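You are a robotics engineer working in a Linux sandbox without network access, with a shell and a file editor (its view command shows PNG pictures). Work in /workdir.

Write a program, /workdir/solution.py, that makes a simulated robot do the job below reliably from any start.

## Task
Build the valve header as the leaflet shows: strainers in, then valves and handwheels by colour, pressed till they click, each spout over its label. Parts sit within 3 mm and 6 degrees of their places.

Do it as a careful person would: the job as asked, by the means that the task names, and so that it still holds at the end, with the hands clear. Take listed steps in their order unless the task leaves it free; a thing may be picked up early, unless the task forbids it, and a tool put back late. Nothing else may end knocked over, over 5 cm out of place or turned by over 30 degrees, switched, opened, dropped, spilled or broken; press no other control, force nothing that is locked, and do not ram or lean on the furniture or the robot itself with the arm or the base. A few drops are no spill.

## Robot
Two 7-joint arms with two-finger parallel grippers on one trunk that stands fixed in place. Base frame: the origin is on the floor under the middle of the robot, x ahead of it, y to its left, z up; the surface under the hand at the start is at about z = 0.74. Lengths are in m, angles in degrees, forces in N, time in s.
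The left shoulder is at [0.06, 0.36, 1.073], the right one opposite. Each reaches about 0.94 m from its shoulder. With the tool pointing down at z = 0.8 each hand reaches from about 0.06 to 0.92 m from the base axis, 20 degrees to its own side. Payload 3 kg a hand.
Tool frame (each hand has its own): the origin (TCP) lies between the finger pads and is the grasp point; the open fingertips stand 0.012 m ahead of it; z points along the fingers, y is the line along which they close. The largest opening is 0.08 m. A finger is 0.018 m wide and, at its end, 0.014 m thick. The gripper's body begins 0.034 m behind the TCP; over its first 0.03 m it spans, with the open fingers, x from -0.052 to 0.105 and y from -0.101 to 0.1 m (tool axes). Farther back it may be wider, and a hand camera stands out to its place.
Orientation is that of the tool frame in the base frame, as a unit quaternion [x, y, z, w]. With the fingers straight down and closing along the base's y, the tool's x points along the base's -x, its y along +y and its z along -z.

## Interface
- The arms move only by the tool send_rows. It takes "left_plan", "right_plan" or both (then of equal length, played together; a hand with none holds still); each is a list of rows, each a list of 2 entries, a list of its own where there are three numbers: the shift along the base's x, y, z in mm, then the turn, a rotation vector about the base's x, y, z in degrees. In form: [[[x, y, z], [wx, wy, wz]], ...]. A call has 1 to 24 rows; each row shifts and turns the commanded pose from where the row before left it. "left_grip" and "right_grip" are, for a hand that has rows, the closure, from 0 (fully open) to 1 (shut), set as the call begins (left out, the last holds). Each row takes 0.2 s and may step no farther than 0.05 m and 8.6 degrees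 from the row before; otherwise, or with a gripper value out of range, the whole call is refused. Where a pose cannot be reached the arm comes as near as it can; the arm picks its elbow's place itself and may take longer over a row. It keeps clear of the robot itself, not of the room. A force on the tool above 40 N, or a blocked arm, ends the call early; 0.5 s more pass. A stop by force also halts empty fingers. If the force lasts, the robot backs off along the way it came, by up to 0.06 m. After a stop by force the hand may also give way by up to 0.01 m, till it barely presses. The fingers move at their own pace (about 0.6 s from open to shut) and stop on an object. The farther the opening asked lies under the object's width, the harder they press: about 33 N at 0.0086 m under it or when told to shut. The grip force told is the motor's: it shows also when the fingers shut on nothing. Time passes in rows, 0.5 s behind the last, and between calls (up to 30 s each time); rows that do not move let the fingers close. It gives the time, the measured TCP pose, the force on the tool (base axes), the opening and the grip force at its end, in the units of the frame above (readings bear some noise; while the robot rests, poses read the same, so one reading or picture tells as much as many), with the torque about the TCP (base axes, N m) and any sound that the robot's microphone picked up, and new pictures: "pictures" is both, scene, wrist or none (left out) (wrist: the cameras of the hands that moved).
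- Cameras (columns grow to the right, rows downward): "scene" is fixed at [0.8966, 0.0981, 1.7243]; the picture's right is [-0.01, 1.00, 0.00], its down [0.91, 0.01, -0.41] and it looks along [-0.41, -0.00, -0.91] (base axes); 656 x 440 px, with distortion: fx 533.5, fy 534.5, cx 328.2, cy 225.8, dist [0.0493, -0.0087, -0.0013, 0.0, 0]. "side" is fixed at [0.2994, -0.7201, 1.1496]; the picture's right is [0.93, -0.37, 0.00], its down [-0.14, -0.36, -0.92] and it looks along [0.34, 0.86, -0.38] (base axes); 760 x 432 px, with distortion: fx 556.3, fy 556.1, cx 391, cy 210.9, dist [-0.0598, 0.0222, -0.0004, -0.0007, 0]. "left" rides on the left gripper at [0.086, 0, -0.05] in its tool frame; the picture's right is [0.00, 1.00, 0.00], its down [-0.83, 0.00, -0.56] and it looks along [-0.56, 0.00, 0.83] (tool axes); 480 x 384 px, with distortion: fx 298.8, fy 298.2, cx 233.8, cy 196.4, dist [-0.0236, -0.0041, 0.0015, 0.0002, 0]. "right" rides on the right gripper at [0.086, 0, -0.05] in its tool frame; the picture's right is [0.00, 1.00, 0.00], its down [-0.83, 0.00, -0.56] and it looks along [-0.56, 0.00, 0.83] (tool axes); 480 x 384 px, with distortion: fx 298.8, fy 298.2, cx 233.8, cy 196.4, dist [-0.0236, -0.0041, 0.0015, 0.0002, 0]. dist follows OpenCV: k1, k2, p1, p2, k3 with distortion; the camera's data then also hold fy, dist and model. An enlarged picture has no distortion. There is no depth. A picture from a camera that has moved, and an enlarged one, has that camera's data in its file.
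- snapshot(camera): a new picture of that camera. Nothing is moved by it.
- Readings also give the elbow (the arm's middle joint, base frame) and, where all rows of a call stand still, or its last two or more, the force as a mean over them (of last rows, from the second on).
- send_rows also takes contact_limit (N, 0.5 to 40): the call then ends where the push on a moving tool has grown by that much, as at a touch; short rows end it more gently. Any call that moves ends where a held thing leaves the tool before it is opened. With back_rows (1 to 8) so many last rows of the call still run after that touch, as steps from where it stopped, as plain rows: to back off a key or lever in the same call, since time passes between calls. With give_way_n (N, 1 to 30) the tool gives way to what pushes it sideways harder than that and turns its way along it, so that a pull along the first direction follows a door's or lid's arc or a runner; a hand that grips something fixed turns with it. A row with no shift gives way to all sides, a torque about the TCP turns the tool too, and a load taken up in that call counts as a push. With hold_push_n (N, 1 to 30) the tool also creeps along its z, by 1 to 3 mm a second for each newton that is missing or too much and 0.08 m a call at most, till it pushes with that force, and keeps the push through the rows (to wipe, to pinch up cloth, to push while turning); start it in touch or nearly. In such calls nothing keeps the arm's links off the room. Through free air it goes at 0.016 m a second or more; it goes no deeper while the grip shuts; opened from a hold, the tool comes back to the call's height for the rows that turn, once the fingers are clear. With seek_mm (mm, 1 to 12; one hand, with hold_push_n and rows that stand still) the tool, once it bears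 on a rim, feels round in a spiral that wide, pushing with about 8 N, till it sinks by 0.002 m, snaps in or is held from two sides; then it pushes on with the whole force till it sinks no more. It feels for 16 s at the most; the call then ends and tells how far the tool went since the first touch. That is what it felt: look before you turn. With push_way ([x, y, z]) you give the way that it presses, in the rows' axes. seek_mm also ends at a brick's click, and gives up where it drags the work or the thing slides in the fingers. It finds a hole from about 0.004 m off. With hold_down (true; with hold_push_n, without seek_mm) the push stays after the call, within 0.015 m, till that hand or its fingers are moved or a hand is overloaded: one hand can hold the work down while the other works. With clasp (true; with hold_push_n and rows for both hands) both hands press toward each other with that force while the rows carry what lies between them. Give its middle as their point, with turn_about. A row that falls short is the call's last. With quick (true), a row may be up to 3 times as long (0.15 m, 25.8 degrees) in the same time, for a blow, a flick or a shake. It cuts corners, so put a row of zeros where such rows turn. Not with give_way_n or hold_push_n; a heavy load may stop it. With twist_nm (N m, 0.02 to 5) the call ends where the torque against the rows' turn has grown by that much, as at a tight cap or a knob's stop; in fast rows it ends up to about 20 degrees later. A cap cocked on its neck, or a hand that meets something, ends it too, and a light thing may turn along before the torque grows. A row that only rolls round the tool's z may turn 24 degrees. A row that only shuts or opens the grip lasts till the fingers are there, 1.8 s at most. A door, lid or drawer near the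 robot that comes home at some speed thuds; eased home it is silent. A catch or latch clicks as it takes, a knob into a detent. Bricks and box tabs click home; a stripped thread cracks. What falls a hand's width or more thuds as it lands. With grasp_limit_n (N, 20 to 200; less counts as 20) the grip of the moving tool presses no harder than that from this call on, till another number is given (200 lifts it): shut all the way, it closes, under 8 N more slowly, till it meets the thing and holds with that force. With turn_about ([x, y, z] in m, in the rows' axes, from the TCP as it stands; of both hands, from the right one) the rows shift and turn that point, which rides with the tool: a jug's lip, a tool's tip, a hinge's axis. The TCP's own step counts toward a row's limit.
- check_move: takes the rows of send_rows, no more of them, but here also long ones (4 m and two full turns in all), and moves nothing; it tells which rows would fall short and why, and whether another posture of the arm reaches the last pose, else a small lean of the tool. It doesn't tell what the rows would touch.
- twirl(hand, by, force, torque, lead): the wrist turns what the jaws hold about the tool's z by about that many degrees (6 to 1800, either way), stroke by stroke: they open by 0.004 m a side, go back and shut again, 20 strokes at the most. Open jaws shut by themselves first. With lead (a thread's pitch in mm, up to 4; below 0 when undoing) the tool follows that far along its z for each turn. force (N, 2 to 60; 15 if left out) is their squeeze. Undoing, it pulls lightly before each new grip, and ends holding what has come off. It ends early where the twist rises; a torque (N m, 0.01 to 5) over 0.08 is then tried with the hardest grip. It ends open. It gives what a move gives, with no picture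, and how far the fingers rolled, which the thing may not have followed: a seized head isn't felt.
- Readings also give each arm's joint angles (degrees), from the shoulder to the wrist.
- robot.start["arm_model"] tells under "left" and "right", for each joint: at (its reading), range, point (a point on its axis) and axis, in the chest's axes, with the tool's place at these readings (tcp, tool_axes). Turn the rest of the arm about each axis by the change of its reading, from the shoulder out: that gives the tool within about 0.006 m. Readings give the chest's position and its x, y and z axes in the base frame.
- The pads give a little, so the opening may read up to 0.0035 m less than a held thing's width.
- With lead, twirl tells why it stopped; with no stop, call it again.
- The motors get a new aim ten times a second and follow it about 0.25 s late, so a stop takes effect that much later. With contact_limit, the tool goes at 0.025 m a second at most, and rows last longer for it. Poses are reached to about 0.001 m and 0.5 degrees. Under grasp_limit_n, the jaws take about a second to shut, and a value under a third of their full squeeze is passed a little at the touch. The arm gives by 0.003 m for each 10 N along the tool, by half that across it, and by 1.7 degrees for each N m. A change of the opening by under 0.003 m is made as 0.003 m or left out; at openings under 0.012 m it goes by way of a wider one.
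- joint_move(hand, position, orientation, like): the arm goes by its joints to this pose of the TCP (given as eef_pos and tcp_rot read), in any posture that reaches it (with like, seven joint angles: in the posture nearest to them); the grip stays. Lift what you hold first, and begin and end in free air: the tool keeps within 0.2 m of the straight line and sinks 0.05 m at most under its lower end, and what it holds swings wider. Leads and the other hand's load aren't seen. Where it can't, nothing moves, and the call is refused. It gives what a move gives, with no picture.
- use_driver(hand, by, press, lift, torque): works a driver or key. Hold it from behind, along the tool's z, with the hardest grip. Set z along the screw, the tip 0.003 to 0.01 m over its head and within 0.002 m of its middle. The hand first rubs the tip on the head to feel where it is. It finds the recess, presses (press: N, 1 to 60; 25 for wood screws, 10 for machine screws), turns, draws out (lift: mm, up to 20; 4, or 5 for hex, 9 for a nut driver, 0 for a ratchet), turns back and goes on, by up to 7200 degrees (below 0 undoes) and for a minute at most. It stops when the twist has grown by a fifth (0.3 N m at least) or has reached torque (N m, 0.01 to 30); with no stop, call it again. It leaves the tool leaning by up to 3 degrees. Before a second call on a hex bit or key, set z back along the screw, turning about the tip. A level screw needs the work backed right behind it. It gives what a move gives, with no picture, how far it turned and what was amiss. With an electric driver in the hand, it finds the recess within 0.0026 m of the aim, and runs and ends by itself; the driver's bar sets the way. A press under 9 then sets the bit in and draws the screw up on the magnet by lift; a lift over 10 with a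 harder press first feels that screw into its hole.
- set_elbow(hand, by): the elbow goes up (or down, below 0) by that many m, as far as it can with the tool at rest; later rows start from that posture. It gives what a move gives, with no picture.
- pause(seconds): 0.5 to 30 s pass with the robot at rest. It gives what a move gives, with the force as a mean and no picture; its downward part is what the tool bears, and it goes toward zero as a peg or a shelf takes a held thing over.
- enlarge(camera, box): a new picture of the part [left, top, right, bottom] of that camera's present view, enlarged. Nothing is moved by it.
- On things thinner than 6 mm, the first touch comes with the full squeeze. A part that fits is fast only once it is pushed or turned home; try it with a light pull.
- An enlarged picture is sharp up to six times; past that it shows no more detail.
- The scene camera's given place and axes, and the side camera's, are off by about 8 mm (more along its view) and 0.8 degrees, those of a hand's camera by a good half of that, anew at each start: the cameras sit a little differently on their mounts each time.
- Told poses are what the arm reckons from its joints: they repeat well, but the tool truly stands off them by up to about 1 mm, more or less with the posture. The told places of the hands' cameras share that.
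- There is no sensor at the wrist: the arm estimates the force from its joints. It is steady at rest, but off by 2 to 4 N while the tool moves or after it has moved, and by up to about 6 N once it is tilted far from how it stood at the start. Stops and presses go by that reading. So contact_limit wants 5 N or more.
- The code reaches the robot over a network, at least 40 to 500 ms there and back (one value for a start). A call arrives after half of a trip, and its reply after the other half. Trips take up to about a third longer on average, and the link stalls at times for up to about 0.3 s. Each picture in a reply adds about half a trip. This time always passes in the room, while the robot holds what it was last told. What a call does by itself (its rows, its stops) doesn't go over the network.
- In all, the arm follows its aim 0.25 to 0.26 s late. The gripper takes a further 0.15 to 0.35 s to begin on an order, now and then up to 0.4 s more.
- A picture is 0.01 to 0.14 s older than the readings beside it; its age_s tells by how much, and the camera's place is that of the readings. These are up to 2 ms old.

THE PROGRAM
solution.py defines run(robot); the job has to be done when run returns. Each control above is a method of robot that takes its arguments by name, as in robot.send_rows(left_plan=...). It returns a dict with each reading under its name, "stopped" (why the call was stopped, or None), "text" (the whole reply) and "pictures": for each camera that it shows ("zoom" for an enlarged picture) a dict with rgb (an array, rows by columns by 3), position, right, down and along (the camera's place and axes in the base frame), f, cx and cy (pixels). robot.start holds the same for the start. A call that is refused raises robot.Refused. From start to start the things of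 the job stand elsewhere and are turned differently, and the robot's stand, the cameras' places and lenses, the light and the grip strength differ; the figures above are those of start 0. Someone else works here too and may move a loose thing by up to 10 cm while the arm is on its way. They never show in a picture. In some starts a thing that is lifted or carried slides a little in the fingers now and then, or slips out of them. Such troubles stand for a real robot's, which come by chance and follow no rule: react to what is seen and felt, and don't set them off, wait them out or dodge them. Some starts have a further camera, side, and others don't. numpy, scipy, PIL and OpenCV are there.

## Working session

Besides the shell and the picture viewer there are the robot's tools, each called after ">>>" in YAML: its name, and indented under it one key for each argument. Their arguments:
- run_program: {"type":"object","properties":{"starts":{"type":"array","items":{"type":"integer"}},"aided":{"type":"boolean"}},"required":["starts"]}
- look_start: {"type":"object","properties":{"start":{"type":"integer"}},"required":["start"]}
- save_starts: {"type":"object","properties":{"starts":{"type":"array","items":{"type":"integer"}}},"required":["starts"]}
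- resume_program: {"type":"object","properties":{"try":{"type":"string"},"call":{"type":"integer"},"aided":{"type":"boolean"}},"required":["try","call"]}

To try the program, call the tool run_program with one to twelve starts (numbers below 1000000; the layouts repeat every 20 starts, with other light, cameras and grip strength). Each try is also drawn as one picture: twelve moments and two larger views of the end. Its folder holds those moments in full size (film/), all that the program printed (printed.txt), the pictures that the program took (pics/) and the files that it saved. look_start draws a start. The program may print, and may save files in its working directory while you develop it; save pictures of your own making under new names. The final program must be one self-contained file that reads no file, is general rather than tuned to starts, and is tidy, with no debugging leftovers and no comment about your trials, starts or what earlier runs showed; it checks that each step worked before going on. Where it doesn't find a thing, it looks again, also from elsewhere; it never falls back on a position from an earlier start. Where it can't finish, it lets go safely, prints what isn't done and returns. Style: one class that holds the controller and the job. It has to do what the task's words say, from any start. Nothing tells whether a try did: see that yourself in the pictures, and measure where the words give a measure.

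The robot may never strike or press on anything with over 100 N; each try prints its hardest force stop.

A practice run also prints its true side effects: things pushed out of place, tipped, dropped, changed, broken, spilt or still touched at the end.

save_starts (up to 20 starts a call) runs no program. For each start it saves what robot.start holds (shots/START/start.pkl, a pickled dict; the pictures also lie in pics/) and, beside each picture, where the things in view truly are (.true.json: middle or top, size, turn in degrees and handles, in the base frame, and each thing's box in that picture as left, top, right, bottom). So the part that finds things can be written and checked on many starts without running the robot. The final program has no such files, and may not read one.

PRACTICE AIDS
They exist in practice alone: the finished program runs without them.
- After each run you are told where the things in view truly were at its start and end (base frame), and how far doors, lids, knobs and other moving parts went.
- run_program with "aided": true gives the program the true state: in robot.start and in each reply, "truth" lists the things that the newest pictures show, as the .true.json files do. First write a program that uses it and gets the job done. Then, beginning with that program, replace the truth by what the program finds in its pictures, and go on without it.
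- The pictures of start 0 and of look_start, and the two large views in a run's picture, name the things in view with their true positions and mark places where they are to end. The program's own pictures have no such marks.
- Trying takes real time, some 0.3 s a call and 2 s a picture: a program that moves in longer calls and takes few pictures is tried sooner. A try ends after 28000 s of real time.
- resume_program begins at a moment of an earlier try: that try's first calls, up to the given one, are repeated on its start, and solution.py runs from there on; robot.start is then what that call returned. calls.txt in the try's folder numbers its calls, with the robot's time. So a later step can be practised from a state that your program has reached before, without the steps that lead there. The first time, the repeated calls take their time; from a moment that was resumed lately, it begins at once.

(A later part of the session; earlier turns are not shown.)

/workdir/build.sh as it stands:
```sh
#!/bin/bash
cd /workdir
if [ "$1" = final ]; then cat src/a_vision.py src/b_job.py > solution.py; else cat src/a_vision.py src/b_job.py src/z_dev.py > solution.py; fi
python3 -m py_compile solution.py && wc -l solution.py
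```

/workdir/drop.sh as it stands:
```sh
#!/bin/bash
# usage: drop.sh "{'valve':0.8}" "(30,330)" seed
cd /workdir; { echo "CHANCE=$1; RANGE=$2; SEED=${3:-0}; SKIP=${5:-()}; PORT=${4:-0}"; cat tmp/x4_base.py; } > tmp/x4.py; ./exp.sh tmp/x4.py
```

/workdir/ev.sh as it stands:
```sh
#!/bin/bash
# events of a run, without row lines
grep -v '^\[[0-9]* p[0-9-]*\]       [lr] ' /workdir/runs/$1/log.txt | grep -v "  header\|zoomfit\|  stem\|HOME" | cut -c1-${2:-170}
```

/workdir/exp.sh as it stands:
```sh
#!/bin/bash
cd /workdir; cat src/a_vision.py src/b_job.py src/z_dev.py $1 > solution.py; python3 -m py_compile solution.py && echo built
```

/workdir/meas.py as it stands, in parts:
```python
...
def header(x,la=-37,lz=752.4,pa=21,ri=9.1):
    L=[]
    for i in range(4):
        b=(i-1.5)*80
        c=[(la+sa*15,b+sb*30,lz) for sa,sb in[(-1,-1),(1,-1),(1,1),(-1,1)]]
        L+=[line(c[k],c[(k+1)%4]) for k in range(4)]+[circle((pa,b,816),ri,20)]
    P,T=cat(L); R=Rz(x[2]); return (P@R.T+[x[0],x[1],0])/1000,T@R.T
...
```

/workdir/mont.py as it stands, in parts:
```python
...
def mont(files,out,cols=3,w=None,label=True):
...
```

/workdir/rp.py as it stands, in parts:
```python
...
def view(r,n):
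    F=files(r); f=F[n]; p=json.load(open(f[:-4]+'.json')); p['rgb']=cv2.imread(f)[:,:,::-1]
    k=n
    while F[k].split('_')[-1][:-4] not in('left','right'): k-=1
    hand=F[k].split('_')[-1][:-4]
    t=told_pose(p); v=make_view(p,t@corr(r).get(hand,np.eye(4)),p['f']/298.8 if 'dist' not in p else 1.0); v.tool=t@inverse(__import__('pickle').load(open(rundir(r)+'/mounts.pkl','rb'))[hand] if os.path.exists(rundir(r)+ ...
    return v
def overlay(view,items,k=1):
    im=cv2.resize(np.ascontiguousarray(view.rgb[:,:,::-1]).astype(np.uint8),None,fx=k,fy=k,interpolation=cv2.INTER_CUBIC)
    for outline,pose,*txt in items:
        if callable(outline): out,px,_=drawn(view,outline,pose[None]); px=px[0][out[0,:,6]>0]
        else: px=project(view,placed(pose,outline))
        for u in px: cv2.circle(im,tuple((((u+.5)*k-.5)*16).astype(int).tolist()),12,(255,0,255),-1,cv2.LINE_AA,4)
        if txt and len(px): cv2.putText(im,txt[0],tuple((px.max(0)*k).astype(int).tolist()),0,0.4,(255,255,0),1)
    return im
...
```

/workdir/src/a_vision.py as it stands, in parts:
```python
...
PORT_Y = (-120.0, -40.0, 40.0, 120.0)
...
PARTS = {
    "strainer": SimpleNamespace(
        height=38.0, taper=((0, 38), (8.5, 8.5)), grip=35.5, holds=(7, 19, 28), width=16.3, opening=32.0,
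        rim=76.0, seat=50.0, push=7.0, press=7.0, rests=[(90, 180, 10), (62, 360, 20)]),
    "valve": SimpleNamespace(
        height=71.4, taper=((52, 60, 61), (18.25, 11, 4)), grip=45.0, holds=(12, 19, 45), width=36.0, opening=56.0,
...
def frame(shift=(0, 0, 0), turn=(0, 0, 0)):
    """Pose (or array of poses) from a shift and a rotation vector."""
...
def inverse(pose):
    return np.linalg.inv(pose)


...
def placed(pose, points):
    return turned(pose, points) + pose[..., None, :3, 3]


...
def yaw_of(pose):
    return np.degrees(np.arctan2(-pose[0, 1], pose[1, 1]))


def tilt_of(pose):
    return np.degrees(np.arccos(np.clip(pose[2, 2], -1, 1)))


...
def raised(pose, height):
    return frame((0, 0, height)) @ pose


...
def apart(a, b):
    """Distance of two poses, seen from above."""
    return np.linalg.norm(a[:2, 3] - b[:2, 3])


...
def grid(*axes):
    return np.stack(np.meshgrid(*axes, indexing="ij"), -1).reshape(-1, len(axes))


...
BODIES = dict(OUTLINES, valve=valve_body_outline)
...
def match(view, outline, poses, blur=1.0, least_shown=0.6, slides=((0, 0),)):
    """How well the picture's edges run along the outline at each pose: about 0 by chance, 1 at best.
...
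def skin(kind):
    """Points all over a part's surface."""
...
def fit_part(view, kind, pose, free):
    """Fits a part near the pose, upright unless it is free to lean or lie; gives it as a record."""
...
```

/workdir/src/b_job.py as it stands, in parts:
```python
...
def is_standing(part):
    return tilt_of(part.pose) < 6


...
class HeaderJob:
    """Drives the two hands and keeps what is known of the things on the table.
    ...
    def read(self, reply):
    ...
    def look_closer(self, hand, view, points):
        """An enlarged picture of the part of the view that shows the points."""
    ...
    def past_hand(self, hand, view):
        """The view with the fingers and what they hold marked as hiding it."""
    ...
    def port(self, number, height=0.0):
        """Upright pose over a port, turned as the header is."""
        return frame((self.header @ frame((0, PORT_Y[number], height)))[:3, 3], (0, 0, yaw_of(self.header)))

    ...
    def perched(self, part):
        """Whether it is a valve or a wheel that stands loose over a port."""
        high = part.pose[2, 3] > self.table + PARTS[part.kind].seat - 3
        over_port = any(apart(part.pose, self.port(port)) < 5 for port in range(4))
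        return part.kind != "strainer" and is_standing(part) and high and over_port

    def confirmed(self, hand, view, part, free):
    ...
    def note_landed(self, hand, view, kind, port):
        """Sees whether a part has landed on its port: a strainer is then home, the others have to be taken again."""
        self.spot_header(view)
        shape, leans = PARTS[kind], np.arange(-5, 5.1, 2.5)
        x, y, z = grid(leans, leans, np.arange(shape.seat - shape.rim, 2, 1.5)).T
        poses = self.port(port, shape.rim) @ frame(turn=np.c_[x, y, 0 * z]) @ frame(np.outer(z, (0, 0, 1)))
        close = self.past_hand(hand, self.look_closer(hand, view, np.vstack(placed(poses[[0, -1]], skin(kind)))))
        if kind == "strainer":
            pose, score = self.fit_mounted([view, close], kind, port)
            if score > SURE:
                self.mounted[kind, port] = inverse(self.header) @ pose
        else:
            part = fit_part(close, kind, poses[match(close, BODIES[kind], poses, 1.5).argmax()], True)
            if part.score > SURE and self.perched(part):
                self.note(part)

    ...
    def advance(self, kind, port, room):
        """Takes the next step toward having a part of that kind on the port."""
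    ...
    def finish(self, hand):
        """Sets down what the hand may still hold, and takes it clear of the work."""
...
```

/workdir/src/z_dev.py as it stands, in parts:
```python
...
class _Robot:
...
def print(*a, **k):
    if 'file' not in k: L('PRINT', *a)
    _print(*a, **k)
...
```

```bash
cd /workdir; ./ev.sh 035_start5 200 | grep -n "install valve 3" -A48 | head -90; grep -n "DROP valve red" -B14 -A8 runs/035_start5/log.txt | cut -c1-170
```

```text
177:[425 p114] install valve 3 0
178-[425 p114] pick left valve red 0.73 720.4 284.8 745.4 r -0.0 0.0 -1.4 red 0
179-[425 p114]   WAY left cost 1.4 room 7.6 yaw -2.0 pitch 0.0 hold 45.0 end False open 56 aside 0 high False
180-[427 p115]   confirm 0 valve red 0.73 720.0 285.7 780.7 tilt 0 head -4 -> same ERR 0.3 -0.7 0.0 yaw -4 tilt 0 red pu
181-[427 p115]   AGAIN valve red 0.73 720.0 285.7 780.7 tilt 0 head -4
182-[427 p115]   WAY left cost 1.4 room 7.6 yaw -4.0 pitch 0.0 hold 45.0 end False open 56 aside 0 high False
183-[430 p116]   confirm 0 valve red 0.71 720.1 286.0 780.8 tilt 0 head -4 -> same ERR 0.3 -0.4 0.1 yaw -4 tilt 0 red pu
184-[430 p116]   AGAIN valve red 0.71 720.1 286.0 780.8 tilt 0 head -4
185-[435 p116] mount left 3
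186-[438 p116] DROP valve red 689.4 141.5 908.5 r 0.1 -0.1 -0.6
187-[440 p117]    LIES red push-fit valve 682 137 841 tilt 8 yaw -91.0
188-[442 p117] PRINT valve 4: the valve slipped out of the left hand
189-[442 p117] search valve red 3
190-[444 p118] note_landed left  valve 3
191-[446 p120]   confirm 0 valve None 0.50 719.3 143.6 778.3 tilt 0 head 1 -> None 
192-[447 p121]   confirm 1 valve None 0.51 708.2 143.7 785.6 tilt 14 head 172 -> None 
193-[448 p122]   confirm 1 valve None 0.49 715.2 143.3 777.1 tilt 66 head -171 -> None 
194-[449 p123]   confirm 1 valve yellow 0.47 748.4 131.5 768.1 tilt 111 head -19 -> None 
195-[450 p124]   confirm 1 valve None 0.44 618.0 -2.8 770.3 tilt 65 head 99 -> None 
196-[451 p125]   confirm 1 valve None 0.43 618.2 5.3 769.2 tilt 74 head 96 -> None 
197-[451 p125] search valve red 3
198-[453 p126] note_landed left  valve 3
199-[455 p128]   confirm 0 valve None 0.38 624.0 124.2 775.8 tilt 0 head 90 -> None 
200-[456 p129]   confirm 1 valve None 0.47 628.2 -1.6 766.1 tilt 94 head 179 -> None 
201-[457 p130]   confirm 1 valve None 0.43 623.9 -11.4 761.7 tilt 78 head 90 -> None 
202-[458 p131]   confirm 1 valve None 0.41 710.1 149.3 791.4 tilt 11 head -32 -> None 
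203-[459 p132]   confirm 1 valve yellow 0.40 621.6 -27.9 779.9 tilt 28 head -103 -> None 
204-[460 p133]   confirm 1 valve None 0.38 623.4 -3.4 760.0 tilt 92 head -3 -> None 
205-[460 p133] search valve red 3
206-[462 p134] note_landed left  valve 3
207-[464 p136]   confirm 0 valve None 0.39 712.5 129.7 778.1 tilt 0 head -175 -> None 
208-[465 p137]   confirm 1 valve None 0.47 734.5 118.6 779.9 tilt 13 head -170 -> None 
209-[466 p138]   confirm 1 valve red 0.46 708.6 110.6 774.6 tilt 113 head -73 -> None 
210-[467 p139]   confirm 1 valve None 0.44 746.1 32.5 769.4 tilt 123 head -55 -> None 
211-[468 p140]   confirm 1 valve None 0.42 711.9 132.4 772.9 tilt 64 head 158 -> None 
212-[469 p141]   confirm 1 valve None 0.42 728.2 125.9 765.2 tilt 118 head -24 -> None 
213-[469 p141] search valve red 3
214-[471 p142] note_landed left  valve 3
215-[473 p144]   confirm 0 valve None 0.36 739.9 152.6 788.5 tilt 0 head -151 -> None 
216-[474 p145]   confirm 1 valve None 0.46 740.2 150.9 775.9 tilt 121 head 9 -> None 
217-[475 p146]   confirm 1 valve None 0.43 727.1 -73.7 775.2 tilt 114 head 4 -> None 
218-[476 p147]   confirm 1 valve None 0.43 783.1 157.8 770.2 tilt 93 head 9 -> None 
219-[477 p148]   confirm 1 valve None 0.42 611.3 10.0 764.4 tilt 123 head -65 -> None 
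220-[478 p149]   confirm 1 valve None 0.41 609.1 -14.7 779.7 tilt 36 head 156 -> None 
221-[478 p149] search valve red 3
222-[480 p150] note_landed left  valve 3
223-[482 p152]   confirm 1 valve None 0.51 611.3 8.3 764.0 tilt 122 head -65 -> None 
224-[483 p153]   confirm 1 valve None 0.46 612.0 -3.5 762.8 tilt 106 head -78 -> None 
225-[484 p154]   confirm 1 valve None 0.42 602.3 36.3 776.7 tilt 77 head 95 -> None 
--
385:[657 p275] install valve 3 -20
386-[657 p275] search valve red 3
387-[660 p276] search valve red 3
388-[662 p277] search valve red 3
389-[664 p278] search valve red 3
390-[667 p280]   confirm 0 valve None 0.37 712.3 128.9 777.8 tilt 0 head 70 -> None 
391-[668 p281]   confirm 1 valve None 0.46 702.1 135.0 792.0 tilt 9 head 152 -> None 
392-[669 p282]   confirm 1 valve None 0.45 731.9 119.0 783.8 tilt 14 head -175 -> None 
393-[670 p283]   confirm 1 valve red 0.43 728.5 125.2 765.4 tilt 118 head -20 -> None 
394-[671 p284]   confirm 1 valve None 0.42 739.8 38.0 775.5 tilt 122 head -50 -> None 
395-[672 p285]   confirm 1 valve None 0.42 713.1 131.7 772.1 tilt 66 head 157 -> None 
396-[672 p285] search valve red 3
397-[674 p286] search valve red 3
398-[676 p287] search valve red 3
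399-[679 p289]   confirm 1 valve yellow 0.46 611.9 -4.0 763.0 tilt 106 head -78 -> None 
400-[680 p290]   confirm 1 valve None 0.44 607.3 29.7 769.8 tilt 84 head 91 -> None 
401-[681 p291]   confirm 1 valve None 0.43 719.4 10.7 778.6 tilt 45 head -3 -> None 
402-[682 p292]   confirm 1 valve None 0.42 612.4 16.8 763.0 tilt 92 head -89 -> None 
403-[683 p293]   confirm 1 valve None 0.42 609.3 24.1 767.8 tilt 111 head -78 -> None 
404-[683 p293] search valve red 3
405-[685 p294] search valve red 3
406-[687 p295] search valve red 3
407-[690 p297]   confirm 0 valve None 0.36 623.7 123.4 779.8 tilt 0 head 93 -> None 
408-[691 p298]   confirm 1 valve None 0.46 623.6 -3.6 759.5 tilt 91 head -3 -> None 
409-[692 p299]   confirm 1 valve None 0.43 624.0 -11.1 761.7 tilt 78 head 90 -> None 
410-[693 p300]   confirm 1 valve None 0.42 766.1 171.4 776.2 tilt 126 head 31 -> None 
411-[694 p301]   confirm 1 valve None 0.41 697.5 153.0 791.0 tilt 15 head -180 -> None 
412-[695 p302]   confirm 1 valve yellow 0.38 622.3 -29.9 779.9 tilt 23 head -102 -> None 
413-[695 p302] search valve red 3
414-[698 p303] search valve red 3
415-[700 p304] search valve red 3
416-[703 p306]   confirm 0 valve None 0.38 747.6 154.8 781.7 tilt 0 head -175 -> None 
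417-[704 p307]   confirm 1 valve None 0.45 601.7 8.3 781.1 tilt 34 head 150 -> None 
418-[705 p308]   confirm 1 valve red 0.43 768.1 154.5 780.9 tilt 34 head -164 -> None 
419-[706 p309]   confirm 1 valve red 0.42 761.8 152.7 790.1 tilt 9 head -135 -> None 
420-[707 p310]   confirm 1 valve None 0.42 723.4 151.2 779.6 tilt 46 head -162 -> None 
421-[708 p311]   confirm 1 valve None 0.39 610.0 -18.3 764.9 tilt 132 head -49 -> None 
422-[708 p311] search valve red 3
423-[711 p313]   confirm 1 valve None 0.44 623.2 1.0 764.8 tilt 119 head -26 -> None 
424-[712 p314]   confirm 1 valve None 0.38 621.0 -11.0 764.1 tilt 118 head -61 -> None 
543-[427 p115]   WAY left cost 1.4 room 7.6 yaw -4.0 pitch 0.0 hold 45.0 end False open 56 aside 0 high False
544-[428 p115]       l 3 719.8 285.5 855.6 yaw -4.0 pitch 0.0 F 0.0 2.6 -1.5 w 56.0   Q 39 43 -37 99 33 49 -17
545-[429 p115]       l 11 719.9 286.3 835.5 yaw -3.9 pitch 0.0 F 0.4 0.3 -1.9 w 56.0   Q 39 45 -37 99 35 48 -18
546-[430 p116]   confirm 0 valve red 0.71 720.1 286.0 780.8 tilt 0 head -4 -> same ERR 0.3 -0.4 0.1 yaw -4 tilt 0 red pu
547-[430 p116]   AGAIN valve red 0.71 720.1 286.0 780.8 tilt 0 head -4
548-[431 p116]       l 3 719.9 286.2 835.6 yaw -3.9 pitch 0.0 F 0.4 0.3 -1.9 w 56.0   Q 39 45 -37 99 35 48 -18
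549-[432 p116]       l 24 720.1 286.0 793.4 yaw -3.9 pitch 0.0 F -0.8 -0.6 -0.6 w 56.0   Q 37 50 -34 98 37 45 -19
550-[433 p116]       l 6 720.2 286.5 790.0 yaw -3.9 pitch 0.0 F 1.1 -0.1 -0.1 w 56.0   Q 36 50 -34 97 37 45 -19
551-[434 p116]       l 1 720.3 286.3 790.2 yaw -3.9 pitch 0.0 F 1.3 -0.1 -0.3 w 36.0   Q 36 50 -34 97 37 45 -19
552-[435 p116]       l 20 720.6 286.5 927.7 yaw -3.9 pitch 0.0 F 0.1 2.4 -3.1 w 36.0   Q 42 37 -42 98 29 56 -15
553-[435 p116] mount left 3
554-[436 p116]       l 10 690.8 145.8 928.0 yaw -1.0 pitch -0.2 F 0.8 0.3 -4.6 w 36.0   Q 53 36 -41 98 28 56 1
555-[437 p116]       l 3 689.4 141.5 908.3 yaw -0.6 pitch -0.1 F 2.3 1.9 -3.2 w 56.0   Q 53 38 -40 98 29 54 1
556-[438 p116]       l 1 689.4 141.5 908.5 yaw -0.6 pitch -0.1 F 2.3 1.9 -3.1 w 0.0   Q 53 38 -40 99 29 54 1
557:[438 p116] DROP valve red 689.4 141.5 908.5 r 0.1 -0.1 -0.6
558-[440 p117]    LIES red push-fit valve 682 137 841 tilt 8 yaw -91.0
559-[441 p117]       l 1 689.4 141.5 908.5 yaw -0.6 pitch -0.1 F 2.2 1.8 -3.2 w 0.0   Q 53 38 -40 99 29 54 1
560-[442 p117]       l 1 689.4 141.5 908.5 yaw -0.6 pitch -0.1 F 2.2 1.8 -3.2 w 56.3   Q 53 38 -40 99 29 54 1
561-[442 p117] PRINT valve 4: the valve slipped out of the left hand
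562-[442 p117] search valve red 3
563-[443 p117]       l 5 648.8 141.5 925.3 yaw -0.1 pitch 0.0 F 2.1 3.4 -3.8 w 56.3   Q 60 31 -44 108 27 52 3
564-[444 p118] note_landed left  valve 3
565-[444 p118]   header True 687.7 21.6 741.1 r -0.0 -0.0 -1.0 ERR -0.3 -0.0 1.1 yaw -1 tilt 0 copper
```

```bash
cd /workdir && python3 rp.py 35_5 "[118,119,126,127,134,135]" 3; cat rp.py
```

```text
import sys,re,glob,json,os
sys.path.insert(0,'/workdir')
exec(open('/workdir/src/a_vision.py').read()+open('/workdir/src/b_job.py').read())
from mont import mont
np.set_printoptions(suppress=True,linewidth=160,precision=2)
def rundir(r): return glob.glob(f"/workdir/runs/{int(str(r).split(chr(95))[0]):03d}_start{str(r).split(chr(95))[1] if chr(95) in str(r) else chr(42)}")[0]
def corr(r):
    m=[list(map(float,l.split('MOUNT ')[1].split()[:6])) for l in open(rundir(r)+'/log.txt') if ' MOUNT ' in l]
    return {h:frame(x[:3],x[3:]) for h,x in zip(('left','right'),m)}
MOUNT=frame((86,0,-50.7))
MOUNT[:3,:3]=np.array([[0,1,0],[-np.cos(np.radians(34.2)),0,-np.sin(np.radians(34.2))],[-np.sin(np.radians(34.2)),0,np.cos(np.radians(34.2))]]).T
def files(r): return sorted((f for f in glob.glob(f'{rundir(r)}/pics/*.png') if not os.path.basename(f).startswith('000')),key=lambda f:int(os.path.basename(f).split('_')[0]))
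def view(r,n):
    F=files(r); f=F[n]; p=json.load(open(f[:-4]+'.json')); p['rgb']=cv2.imread(f)[:,:,::-1]
    k=n
    while F[k].split('_')[-1][:-4] not in('left','right'): k-=1
    hand=F[k].split('_')[-1][:-4]
    t=told_pose(p); v=make_view(p,t@corr(r).get(hand,np.eye(4)),p['f']/298.8 if 'dist' not in p else 1.0); v.tool=t@inverse(__import__('pickle').load(open(rundir(r)+'/mounts.pkl','rb'))[hand] if os.path.exists(rundir(r)+'/mounts.pkl') else MOUNT); v.rgb=p['rgb']; v.hand=hand
    return v
def overlay(view,items,k=1):
    im=cv2.resize(np.ascontiguousarray(view.rgb[:,:,::-1]).astype(np.uint8),None,fx=k,fy=k,interpolation=cv2.INTER_CUBIC)
    for outline,pose,*txt in items:
        if callable(outline): out,px,_=drawn(view,outline,pose[None]); px=px[0][out[0,:,6]>0]
        else: px=project(view,placed(pose,outline))
        for u in px: cv2.circle(im,tuple((((u+.5)*k-.5)*16).astype(int).tolist()),12,(255,0,255),-1,cv2.LINE_AA,4)
        if txt and len(px): cv2.putText(im,txt[0],tuple((px.max(0)*k).astype(int).tolist()),0,0.4,(255,255,0),1)
    return im
if __name__=='__main__':
    r=sys.argv[1]; F=files(r); ims=[]
    for n in eval(sys.argv[2]):
        im=cv2.imread(F[n]); cv2.putText(im,f'p{n}',(4,18),0,0.6,(255,0,255),2); ims.append(im)
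    mont(ims,'tmp/a.jpg',int(sys.argv[3]) if len(sys.argv)>3 else 3,int(sys.argv[4]) if len(sys.argv)>4 else None)
```

View /workdir/tmp/a.jpg

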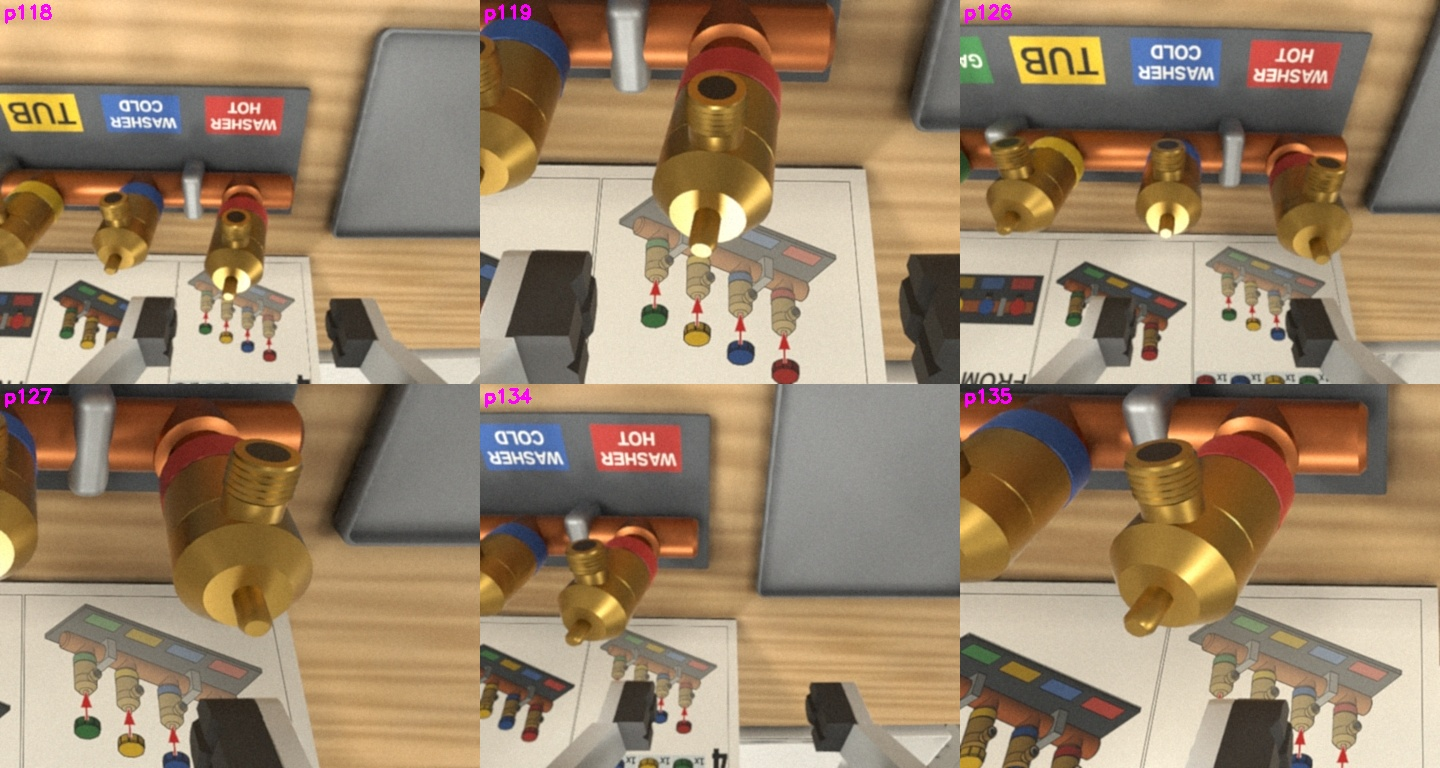

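```bash
cd /workdir && python3 - <<'EOF'
p='src/b_job.py'; s=open(p).read()
def rep(a,b):
    global s
    assert s.count(a)==1, (s.count(a), a)
    s=s.replace(a,b)
rep('''        """Whether it is a valve or a wheel that stands loose over a port."""''','''        """Whether it is a valve or a wheel that sits loose, and maybe cocked, over a port."""''')
rep('''        over_port = any(apart(part.pose, self.port(port)) < 5 for port in range(4))
        return part.kind != "strainer" and is_standing(part) and high and over_port
''','''        over_port = any(apart(part.pose, self.port(port)) < 8 for port in range(4))
        return part.kind != "strainer" and tilt_of(part.pose) < 25 and high and over_port
''')
rep('''        shape, leans = PARTS[kind], np.arange(-5, 5.1, 2.5)
''','''        shape, leans = PARTS[kind], np.arange(-15, 15.1, 2.5)
''')
rep('''        poses = self.port(port, shape.rim) @ frame(turn=np.c_[x, y, 0 * z]) @ frame(np.outer(z, (0, 0, 1)))
        close = self.past_hand(hand, self.look_closer(hand, view, np.vstack(placed(poses[[0, -1]], skin(kind)))))
''','''        poses = self.port(port, shape.rim) @ frame(turn=np.c_[x, y, 0 * z]) @ frame(np.outer(z, (0, 0, 1)))
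        room = np.vstack([placed(self.port(port, height), skin(kind)) for height in (shape.seat, shape.rim)])
        close = self.past_hand(hand, self.look_closer(hand, view, room))
''')
open(p,'w').write(s)
EOF
cat > tmp/t_land.py <<'EOF'
from rp import *
import time
H=frame((687.7,21.6,741.1),(0,0,-1)); port=H@frame((0,120,0)); shape=PARTS['valve']; ims=[]
for n in (119,127,135):
    close=view('35_5',n); leans=np.arange(-15,15.1,2.5)
    x,y,z=grid(leans,leans,np.arange(shape.seat-shape.rim,2,1.5)).T
    poses=raised(port,shape.rim)@frame(turn=np.c_[x,y,0*z])@frame(np.outer(z,(0,0,1)))
    t=time.time(); sc=match(close,BODIES['valve'],poses,1.5); p=fit_part(close,'valve',poses[sc.argmax()],True)
    print(n,sc.max(),p.score,p.colour,(inverse(port)@p.pose)[:3,3],tilt_of(p.pose),yaw_of(p.pose),time.time()-t)
    ims.append(overlay(close,[(valve_outline,p.pose)]))
mont(ims,'tmp/a.jpg',3)
EOF
PYTHONPATH=$PYTHONPATH:. python3 tmp/t_land.py
```

```text
119 0.34793861854287184 0.7911270117782092 red [ 0.15  0.2  65.35] 7.705447731977546 -0.5693184019828033 0.22299551963806152
127 0.29790902967519356 0.7254091515579744 red [ 0.02  0.43 64.47] 7.788391589181912 -0.4580330533356688 0.19538402557373047
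135 0.2939763990580522 0.7244527819794919 red [ 0.2   0.14 65.52] 7.742254799336087 -0.3282015114089124 0.19617319107055664
```

```bash
cd /workdir && ./drop.sh "{'strainer':0.25,'valve':0.5,'wheel':0.5}" "(30,330)" 7 0.25
```

```text
built
```

>>> run_program:
  starts: [5,14]
  aided: true

```text
start 5: the program ran to its end; ended at 1519 s after 801 calls; force stops 0; side effects: none; picture: runs/036_start5/film.png
truly, at the start (base frame, m): copper header middle [0.668, 0.022, 0.778], turned -91.0 degrees; mesh strainer middle [0.731, -0.206, 0.764], turned -90.0 degrees; mesh strainer middle [0.731, -0.252, 0.764], turned -90.0 degrees; mesh strainer middle [0.731, -0.298, 0.764], turned -90.0 degrees; mesh strainer middle [0.731, -0.344, 0.764], turned -90.0 degrees; red push-fit valve middle [0.712, 0.285, 0.781], turned -90.0 degrees; red handwheel middle [0.673, -0.23, 0.753], turned -90.0 degrees; blue push-fit valve middle [0.622, 0.385, 0.781], turned -90.0 degrees; blue handwheel middle [0.607, -0.32, 0.753], turned -90.0 degrees; yellow push-fit valve middle [0.712, 0.385, 0.781], turned -90.0 degrees; yellow handwheel middle [0.673, -0.32, 0.753], turned -90.0 degrees; green push-fit valve middle [0.622, 0.285, 0.781], turned -90.0 degrees; green handwheel middle [0.607, -0.23, 0.753], turned -90.0 degrees; valve tray middle [0.665, 0.335, 0.747], turned -90.0 degrees; handwheel tray middle [0.665, -0.275, 0.747], turned -90.0 degrees
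truly, at the end (base frame, m): copper header middle [0.668, 0.022, 0.778], turned -91.0 degrees; mesh strainer middle [0.687, -0.097, 0.809], turned -91.0 degrees; mesh strainer middle [0.688, -0.018, 0.809], turned -91.0 degrees; mesh strainer middle [0.69, 0.062, 0.809], turned -91.0 degrees; mesh strainer middle [0.691, 0.142, 0.809], turned -92.0 degrees; red push-fit valve middle [0.683, 0.142, 0.825], turned -91.0 degrees; red handwheel middle [0.691, 0.142, 0.858], turned -93.0 degrees; blue push-fit valve middle [0.681, 0.062, 0.825], turned -91.0 degrees; blue handwheel middle [0.689, 0.062, 0.858], turned -92.0 degrees; yellow push-fit valve middle [0.68, -0.018, 0.825], turned -91.0 degrees; yellow handwheel middle [0.688, -0.018, 0.858], turned -91.0 degrees; green push-fit valve middle [0.678, -0.098, 0.825], turned -91.0 degrees; green handwheel middle [0.686, -0.098, 0.858], turned 0.0 degrees; valve tray middle [0.665, 0.335, 0.747], turned -90.0 degrees
valve 1: the valve slipped out of the left hand
valve 2: the valve slipped out of the left hand
valve 4: the valve slipped out of the left hand
wheel 1: the wheel slipped out of the right hand
wheel 3: the wheel slipped out of the right hand
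The header is built.
calls 801 time 1519 cpu 69

start 14: the program ran to its end; ended at 973 s after 661 calls; force stops 0; side effects: none; picture: runs/036_start14/film.png
truly, at the start (base frame, m): copper header middle [0.617, 0.08, 0.778], turned -102.0 degrees; mesh strainer middle [0.686, -0.16, 0.764], turned -95.0 degrees; mesh strainer middle [0.682, -0.206, 0.764], turned -95.0 degrees; mesh strainer middle [0.679, -0.252, 0.764], turned -95.0 degrees; mesh strainer middle [0.675, -0.297, 0.764], turned -95.0 degrees; red push-fit valve middle [0.662, 0.335, 0.781], turned -90.0 degrees; red handwheel middle [0.626, -0.179, 0.753], turned -95.0 degrees; blue push-fit valve middle [0.572, 0.435, 0.781], turned -90.0 degrees; blue handwheel middle [0.553, -0.263, 0.753], turned -95.0 degrees; yellow push-fit valve middle [0.662, 0.435, 0.781], turned -90.0 degrees; yellow handwheel middle [0.619, -0.269, 0.753], turned -95.0 degrees; green push-fit valve middle [0.572, 0.335, 0.781], turned -90.0 degrees; green handwheel middle [0.561, -0.174, 0.753], turned -95.0 degrees; handwheel tray middle [0.615, -0.223, 0.747], turned -95.0 degrees; valve tray middle [0.615, 0.385, 0.747], turned -90.0 degrees; header leaflet middle [0.832, 0.089, 0.873], turned -90.0 degrees
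truly, at the end (base frame, m): copper header middle [0.617, 0.08, 0.778], turned -102.0 degrees; mesh strainer middle [0.612, -0.042, 0.809], turned -133.0 degrees; mesh strainer middle [0.629, 0.037, 0.809], turned -108.0 degrees; mesh strainer middle [0.646, 0.115, 0.809], turned -108.0 degrees; mesh strainer middle [0.663, 0.193, 0.809], turned -104.0 degrees; red push-fit valve middle [0.655, 0.194, 0.825], turned -102.0 degrees; red handwheel middle [0.663, 0.193, 0.858], turned -103.0 degrees; blue push-fit valve middle [0.638, 0.116, 0.825], turned -103.0 degrees; blue handwheel middle [0.645, 0.115, 0.858], turned -102.0 degrees; yellow push-fit valve middle [0.62, 0.038, 0.825], turned -102.0 degrees; yellow handwheel middle [0.628, 0.037, 0.858], turned -102.0 degrees; green push-fit valve middle [0.603, -0.04, 0.825], turned -102.0 degrees; green handwheel middle [0.611, -0.042, 0.858], turned -102.0 degrees; valve tray middle [0.615, 0.386, 0.747], turned -90.0 degrees
strainer 4: the strainer slipped out of the right hand
valve 1: the valve slipped out of the left hand
valve 2: the valve slipped out of the left hand
valve 3: the valve slipped out of the left hand
The header is built.
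calls 661 time 973 cpu 39
```

```bash
cd /workdir; ./ev.sh 036_start5 200 | grep "install valve 3" -A32 | head -50; grep -h "LIES\|DROP\|JOINT" runs/036_start14/log.txt | cut -c1-120
```

```text
[456 p157] install valve 3 0
[456 p157] pick left valve red 0.79 720.2 283.9 745.3 r 0.0 0.0 -0.0 red 0
[456 p157]   WAY left cost 1.3 room 7.6 yaw 0.0 pitch 0.0 hold 45.0 end False open 56 aside 0 high False
[458 p158]   confirm 0 valve red 0.70 720.4 283.9 780.4 tilt 0 head -0 -> same ERR 0.6 -0.1 -0.3 yaw 0 tilt 0 red pu
[458 p158]   AGAIN valve red 0.70 720.4 283.9 780.4 tilt 0 head -0
[458 p158]   WAY left cost 1.4 room 7.6 yaw 0.0 pitch 0.0 hold 45.0 end False open 56 aside 0 high False
[461 p159]   confirm 0 valve red 0.73 720.4 284.1 780.7 tilt 0 head -0 -> same ERR 0.6 0.1 -0.0 yaw 0 tilt 0 red pu
[461 p159]   AGAIN valve red 0.73 720.4 284.1 780.7 tilt 0 head -0
[466 p159] mount left 3
[469 p159] DROP valve red 689.1 141.5 908.1 r 0.2 0.2 -0.5
[471 p160]    LIES red push-fit valve 683 140 835 tilt 3 yaw -91.0
[473 p160] PRINT valve 4: the valve slipped out of the left hand
[473 p160] search valve red 3
[475 p161] note_landed left  valve 3
[477 p163]   confirm 1 valve None 0.57 701.2 140.9 792.4 tilt 19 head -176 -> None 
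[478 p164]   confirm 1 valve yellow 0.46 622.0 -28.5 759.0 tilt 90 head -91 -> None 
[479 p165]   confirm 1 valve None 0.43 617.2 -2.0 771.5 tilt 64 head 100 -> None 
[480 p166]   confirm 1 valve None 0.42 620.1 -34.6 762.9 tilt 113 head -81 -> None 
[481 p167]   confirm 1 valve None 0.42 615.0 -1.8 780.6 tilt 39 head 102 -> None 
[481 p167] pick left valve red 0.76 690.2 141.7 799.4 r 3.1 0.6 -1.0 red 0
[481 p167]   WAY left cost 2.5 room 2.6 yaw 0.0 pitch 0.0 hold 45.0 end False open 56 aside 0 high False
[484 p169]   confirm 1 valve red 0.68 690.7 139.6 834.9 tilt 3 head -1 -> valve red 0.79 690.3 139.6 835.2 tilt 3 head -1 ERR -0.8 1.6 1.6 yaw -1 tilt 3 red pu
[484 p169]   AGAIN valve red 0.79 690.3 139.6 835.2 tilt 3 head -1
[484 p169]   WAY left cost 2.4 room 2.7 yaw 0.0 pitch 0.0 hold 45.0 end False open 56 aside 0 high False
[488 p171]   confirm 1 valve red 0.68 690.5 139.6 835.0 tilt 3 head -1 -> valve red 0.77 690.3 139.6 835.3 tilt 3 head -1 ERR -0.9 1.6 1.7 yaw -1 tilt 3 red pu
[488 p171]   AGAIN valve red 0.77 690.3 139.6 835.3 tilt 3 head -1
[493 p171] mount left 3
[496 p173]   HELD valve 0.76 was -0.8 0.0 -45.7 r -0.0 0.7 -1.1 now -0.5 0.4 -46.1 r 0.4 0.7 -1.1
[499 p175]   HELD valve 0.78 was -0.5 0.4 -46.1 r 0.4 0.7 -1.1 now -0.5 0.3 -46.1 r 0.3 0.7 -1.1
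[526 p177]   MOUNTED valve 3 0.79 -0.0 -0.1 48.7 r -0.2 0.0 -0.2 ERR 0.3 -0.4 0.3 yaw -1 tilt 0 red pu
[526 p177] install wheel 0 0
[526 p177] search wheel green 0
[529 p178]   confirm 0 wheel blue 0.87 607.4 -319.8 754.0 tilt 0 head 0 -> same ERR 0.4 0.2 0.5 yaw 0 tilt 0 blue h
[130 p41] DROP strainer None 674.5 -296.1 831.6 r 0.1 0.0 -0.3
[132 p42]    LIES mesh strainer 611 -42 809 tilt 0 yaw -133.0
[132 p42]    LIES mesh strainer 629 37 809 tilt 0 yaw -108.0
[132 p42]    LIES mesh strainer 646 115 809 tilt 0 yaw -108.0
[132 p42]    LIES mesh strainer 675 -297 764 tilt 0 yaw -95.0
[216 p69] DROP valve green 583.3 296.3 896.0 r -0.2 0.0 -1.4
[218 p70]    LIES green push-fit valve 573 322 781 tilt 0 yaw -90.0
[284 p86] DROP valve yellow 669.5 435.1 842.3 r -0.1 -0.1 0.2
[286 p87]    LIES yellow push-fit valve 662 438 781 tilt 0 yaw -90.0
[354 p104] DROP valve blue 579.3 435.5 902.5 r -0.2 -0.1 -0.2
[356 p105]    LIES blue push-fit valve 572 435 781 tilt 0 yaw -90.0
[526 p143] DROP wheel yellow 627.9 37.3 864.2 r 0.2 0.0 -8.0
[528 p144]    LIES yellow handwheel 629 37 859 tilt 0 yaw -103.0
```

```bash
cd /workdir && grep -h " MOUNT " runs/035_start5/log.txt | cut -c1-150; cat > tmp/x9.py <<EOF

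def run(robot):
    R = _Robot(robot)
    R.start = dict(robot.start, pictures={h: robot.snapshot(camera=h)['pictures'][h] for h in ('left', 'right')})
    j = HeaderJob(R)
    M = $(python3 -c "
print([list(map(float,l.split('MOUNT ')[1].split()[:6])) for l in open('runs/035_start5/log.txt') if ' MOUNT ' in l])")
    for h, x, q in zip(j.hands, M, ([7.0, -3.0, 7.4, 131.2, 0.4, 51.8, 14.1], [6.9, -7.6, 5.6, 131.0, 0.9, 56.5, 11.9])):
        h.correction = frame(x[:3], x[3:]); h.posture = q
    j.header = frame((687.7, 21.6, 741.1), (0, 0, -1)); j.middle = j.header[:3, 3].copy(); j.table = 741.1
    j.colours = ['green', 'yellow', 'blue', 'red']
    for k in range(4): j.mounted['strainer', k] = frame((0, PORT_Y[k], 50))
    for k in range(3): j.mounted['valve', k] = frame((0, PORT_Y[k], 49))
    j.trail = j.hands[0].tool
    j.hands[1].cramped = True
    for _ in range(8):
        if ('valve', 3) in j.mounted: break
        try: j.advance('valve', 3, 0)
        except (RuntimeError, LookupError) as e: print(repr(e))
    j.hands[0].cramped = True
    for h in j.hands: j.finish(h)
    print(('valve', 3) in j.mounted)
EOF
./exp.sh tmp/x9.py
```

```text
[7 p2]   MOUNT -6.30 -5.63 -9.27 -0.09 -0.20 -0.38 header 687.7 21.4 740.3 r -0.0 0.0 -1.0
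[23 p9]   MOUNT -2.27 -0.13 12.26 0.15 0.18 -0.20 header 688.8 22.1 740.1 r -0.0 -0.0 -0.9
built
```

>>> resume_program:
  try: "035_start5"
  call: 442
  aided: true

```text
start 5: the program ran to its end; ended at 1016 s after 61 calls; force stops 0; side effects: none; picture: runs/037_start5/film.png
truly, at the start (base frame, m): copper header middle [0.668, 0.022, 0.778], turned -91.0 degrees; mesh strainer middle [0.731, -0.206, 0.764], turned -90.0 degrees; mesh strainer middle [0.731, -0.252, 0.764], turned -90.0 degrees; mesh strainer middle [0.731, -0.298, 0.764], turned -90.0 degrees; mesh strainer middle [0.731, -0.344, 0.764], turned -90.0 degrees; red push-fit valve middle [0.712, 0.285, 0.781], turned -90.0 degrees; red handwheel middle [0.673, -0.23, 0.753], turned -90.0 degrees; blue push-fit valve middle [0.622, 0.385, 0.781], turned -90.0 degrees; blue handwheel middle [0.607, -0.32, 0.753], turned -90.0 degrees; yellow push-fit valve middle [0.712, 0.385, 0.781], turned -90.0 degrees; yellow handwheel middle [0.673, -0.32, 0.753], turned -90.0 degrees; green push-fit valve middle [0.622, 0.285, 0.781], turned -90.0 degrees; green handwheel middle [0.607, -0.23, 0.753], turned -90.0 degrees; valve tray middle [0.665, 0.335, 0.747], turned -90.0 degrees; handwheel tray middle [0.665, -0.275, 0.747], turned -90.0 degrees
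truly, at the end (base frame, m): copper header middle [0.668, 0.022, 0.778], turned -91.0 degrees; mesh strainer middle [0.687, -0.098, 0.809], turned -91.0 degrees; mesh strainer middle [0.688, -0.018, 0.809], turned -123.0 degrees; mesh strainer middle [0.689, 0.062, 0.809], turned -91.0 degrees; mesh strainer middle [0.691, 0.142, 0.809], turned -89.0 degrees; red push-fit valve middle [0.682, 0.142, 0.825], turned -91.0 degrees; red handwheel middle [0.673, -0.23, 0.753], turned -90.0 degrees; blue push-fit valve middle [0.681, 0.062, 0.825], turned -91.0 degrees; blue handwheel middle [0.607, -0.32, 0.753], turned -90.0 degrees; yellow push-fit valve middle [0.68, -0.018, 0.825], turned -91.0 degrees; yellow handwheel middle [0.673, -0.32, 0.753], turned -90.0 degrees; green push-fit valve middle [0.678, -0.098, 0.825], turned -91.0 degrees; green handwheel middle [0.607, -0.23, 0.753], turned -90.0 degrees; valve tray middle [0.665, 0.335, 0.747], turned -90.0 degrees
True
```

```bash
cd /workdir; grep -h "JOINT\|PRINT\|AGAIN\|MOUNTED\|snap" runs/037_start5/log.txt | cut -c1-170; ./build.sh final; cp solution.py tmp/final_v1.py; grep -n "open(\|pickle\|truth\|_log\|print(" solution.py; awk 'length>120{print FNR": "length}' solution.py
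```

```text
[2 p-1] JOINT right -6 -20 -22 146 -9 53 -21 429.5 -557.8 1021.2
[14 p9]   AGAIN valve red 0.82 689.4 136.8 842.2 tilt 8 head -93
[18 p11]   AGAIN valve red 0.80 689.6 136.5 842.0 tilt 8 head -93
[47 p15]       l 2 690.4 141.8 843.3 yaw 0.2 pitch 0.6 F 5.6 2.0 11.6 w 35.7 snap  Q 50 44 -35 98 34 49 -1
[57 p17]   MOUNTED valve 3 0.76 -0.0 -0.1 48.7 r -0.3 -0.0 -0.4 ERR 0.4 -0.7 0.4 yaw -1 tilt 0 red pu
[59 p17] JOINT left -6 -20 -22 146 -9 53 -21 429.9 558.4 1020.6
[59 p17] PRINT True
1554 solution.py
1505:                print(f"{kind} {port + 1}: {trouble}")
1507:                print(f"{kind} {port + 1} has to wait: {trouble}")
1540:                print(f"While leaving: {trouble}")
1546:            print(f"Stopped: {trouble!r}")
1550:        print("Not done: " + ", ".join(missing) if missing else "The header is built.")
```

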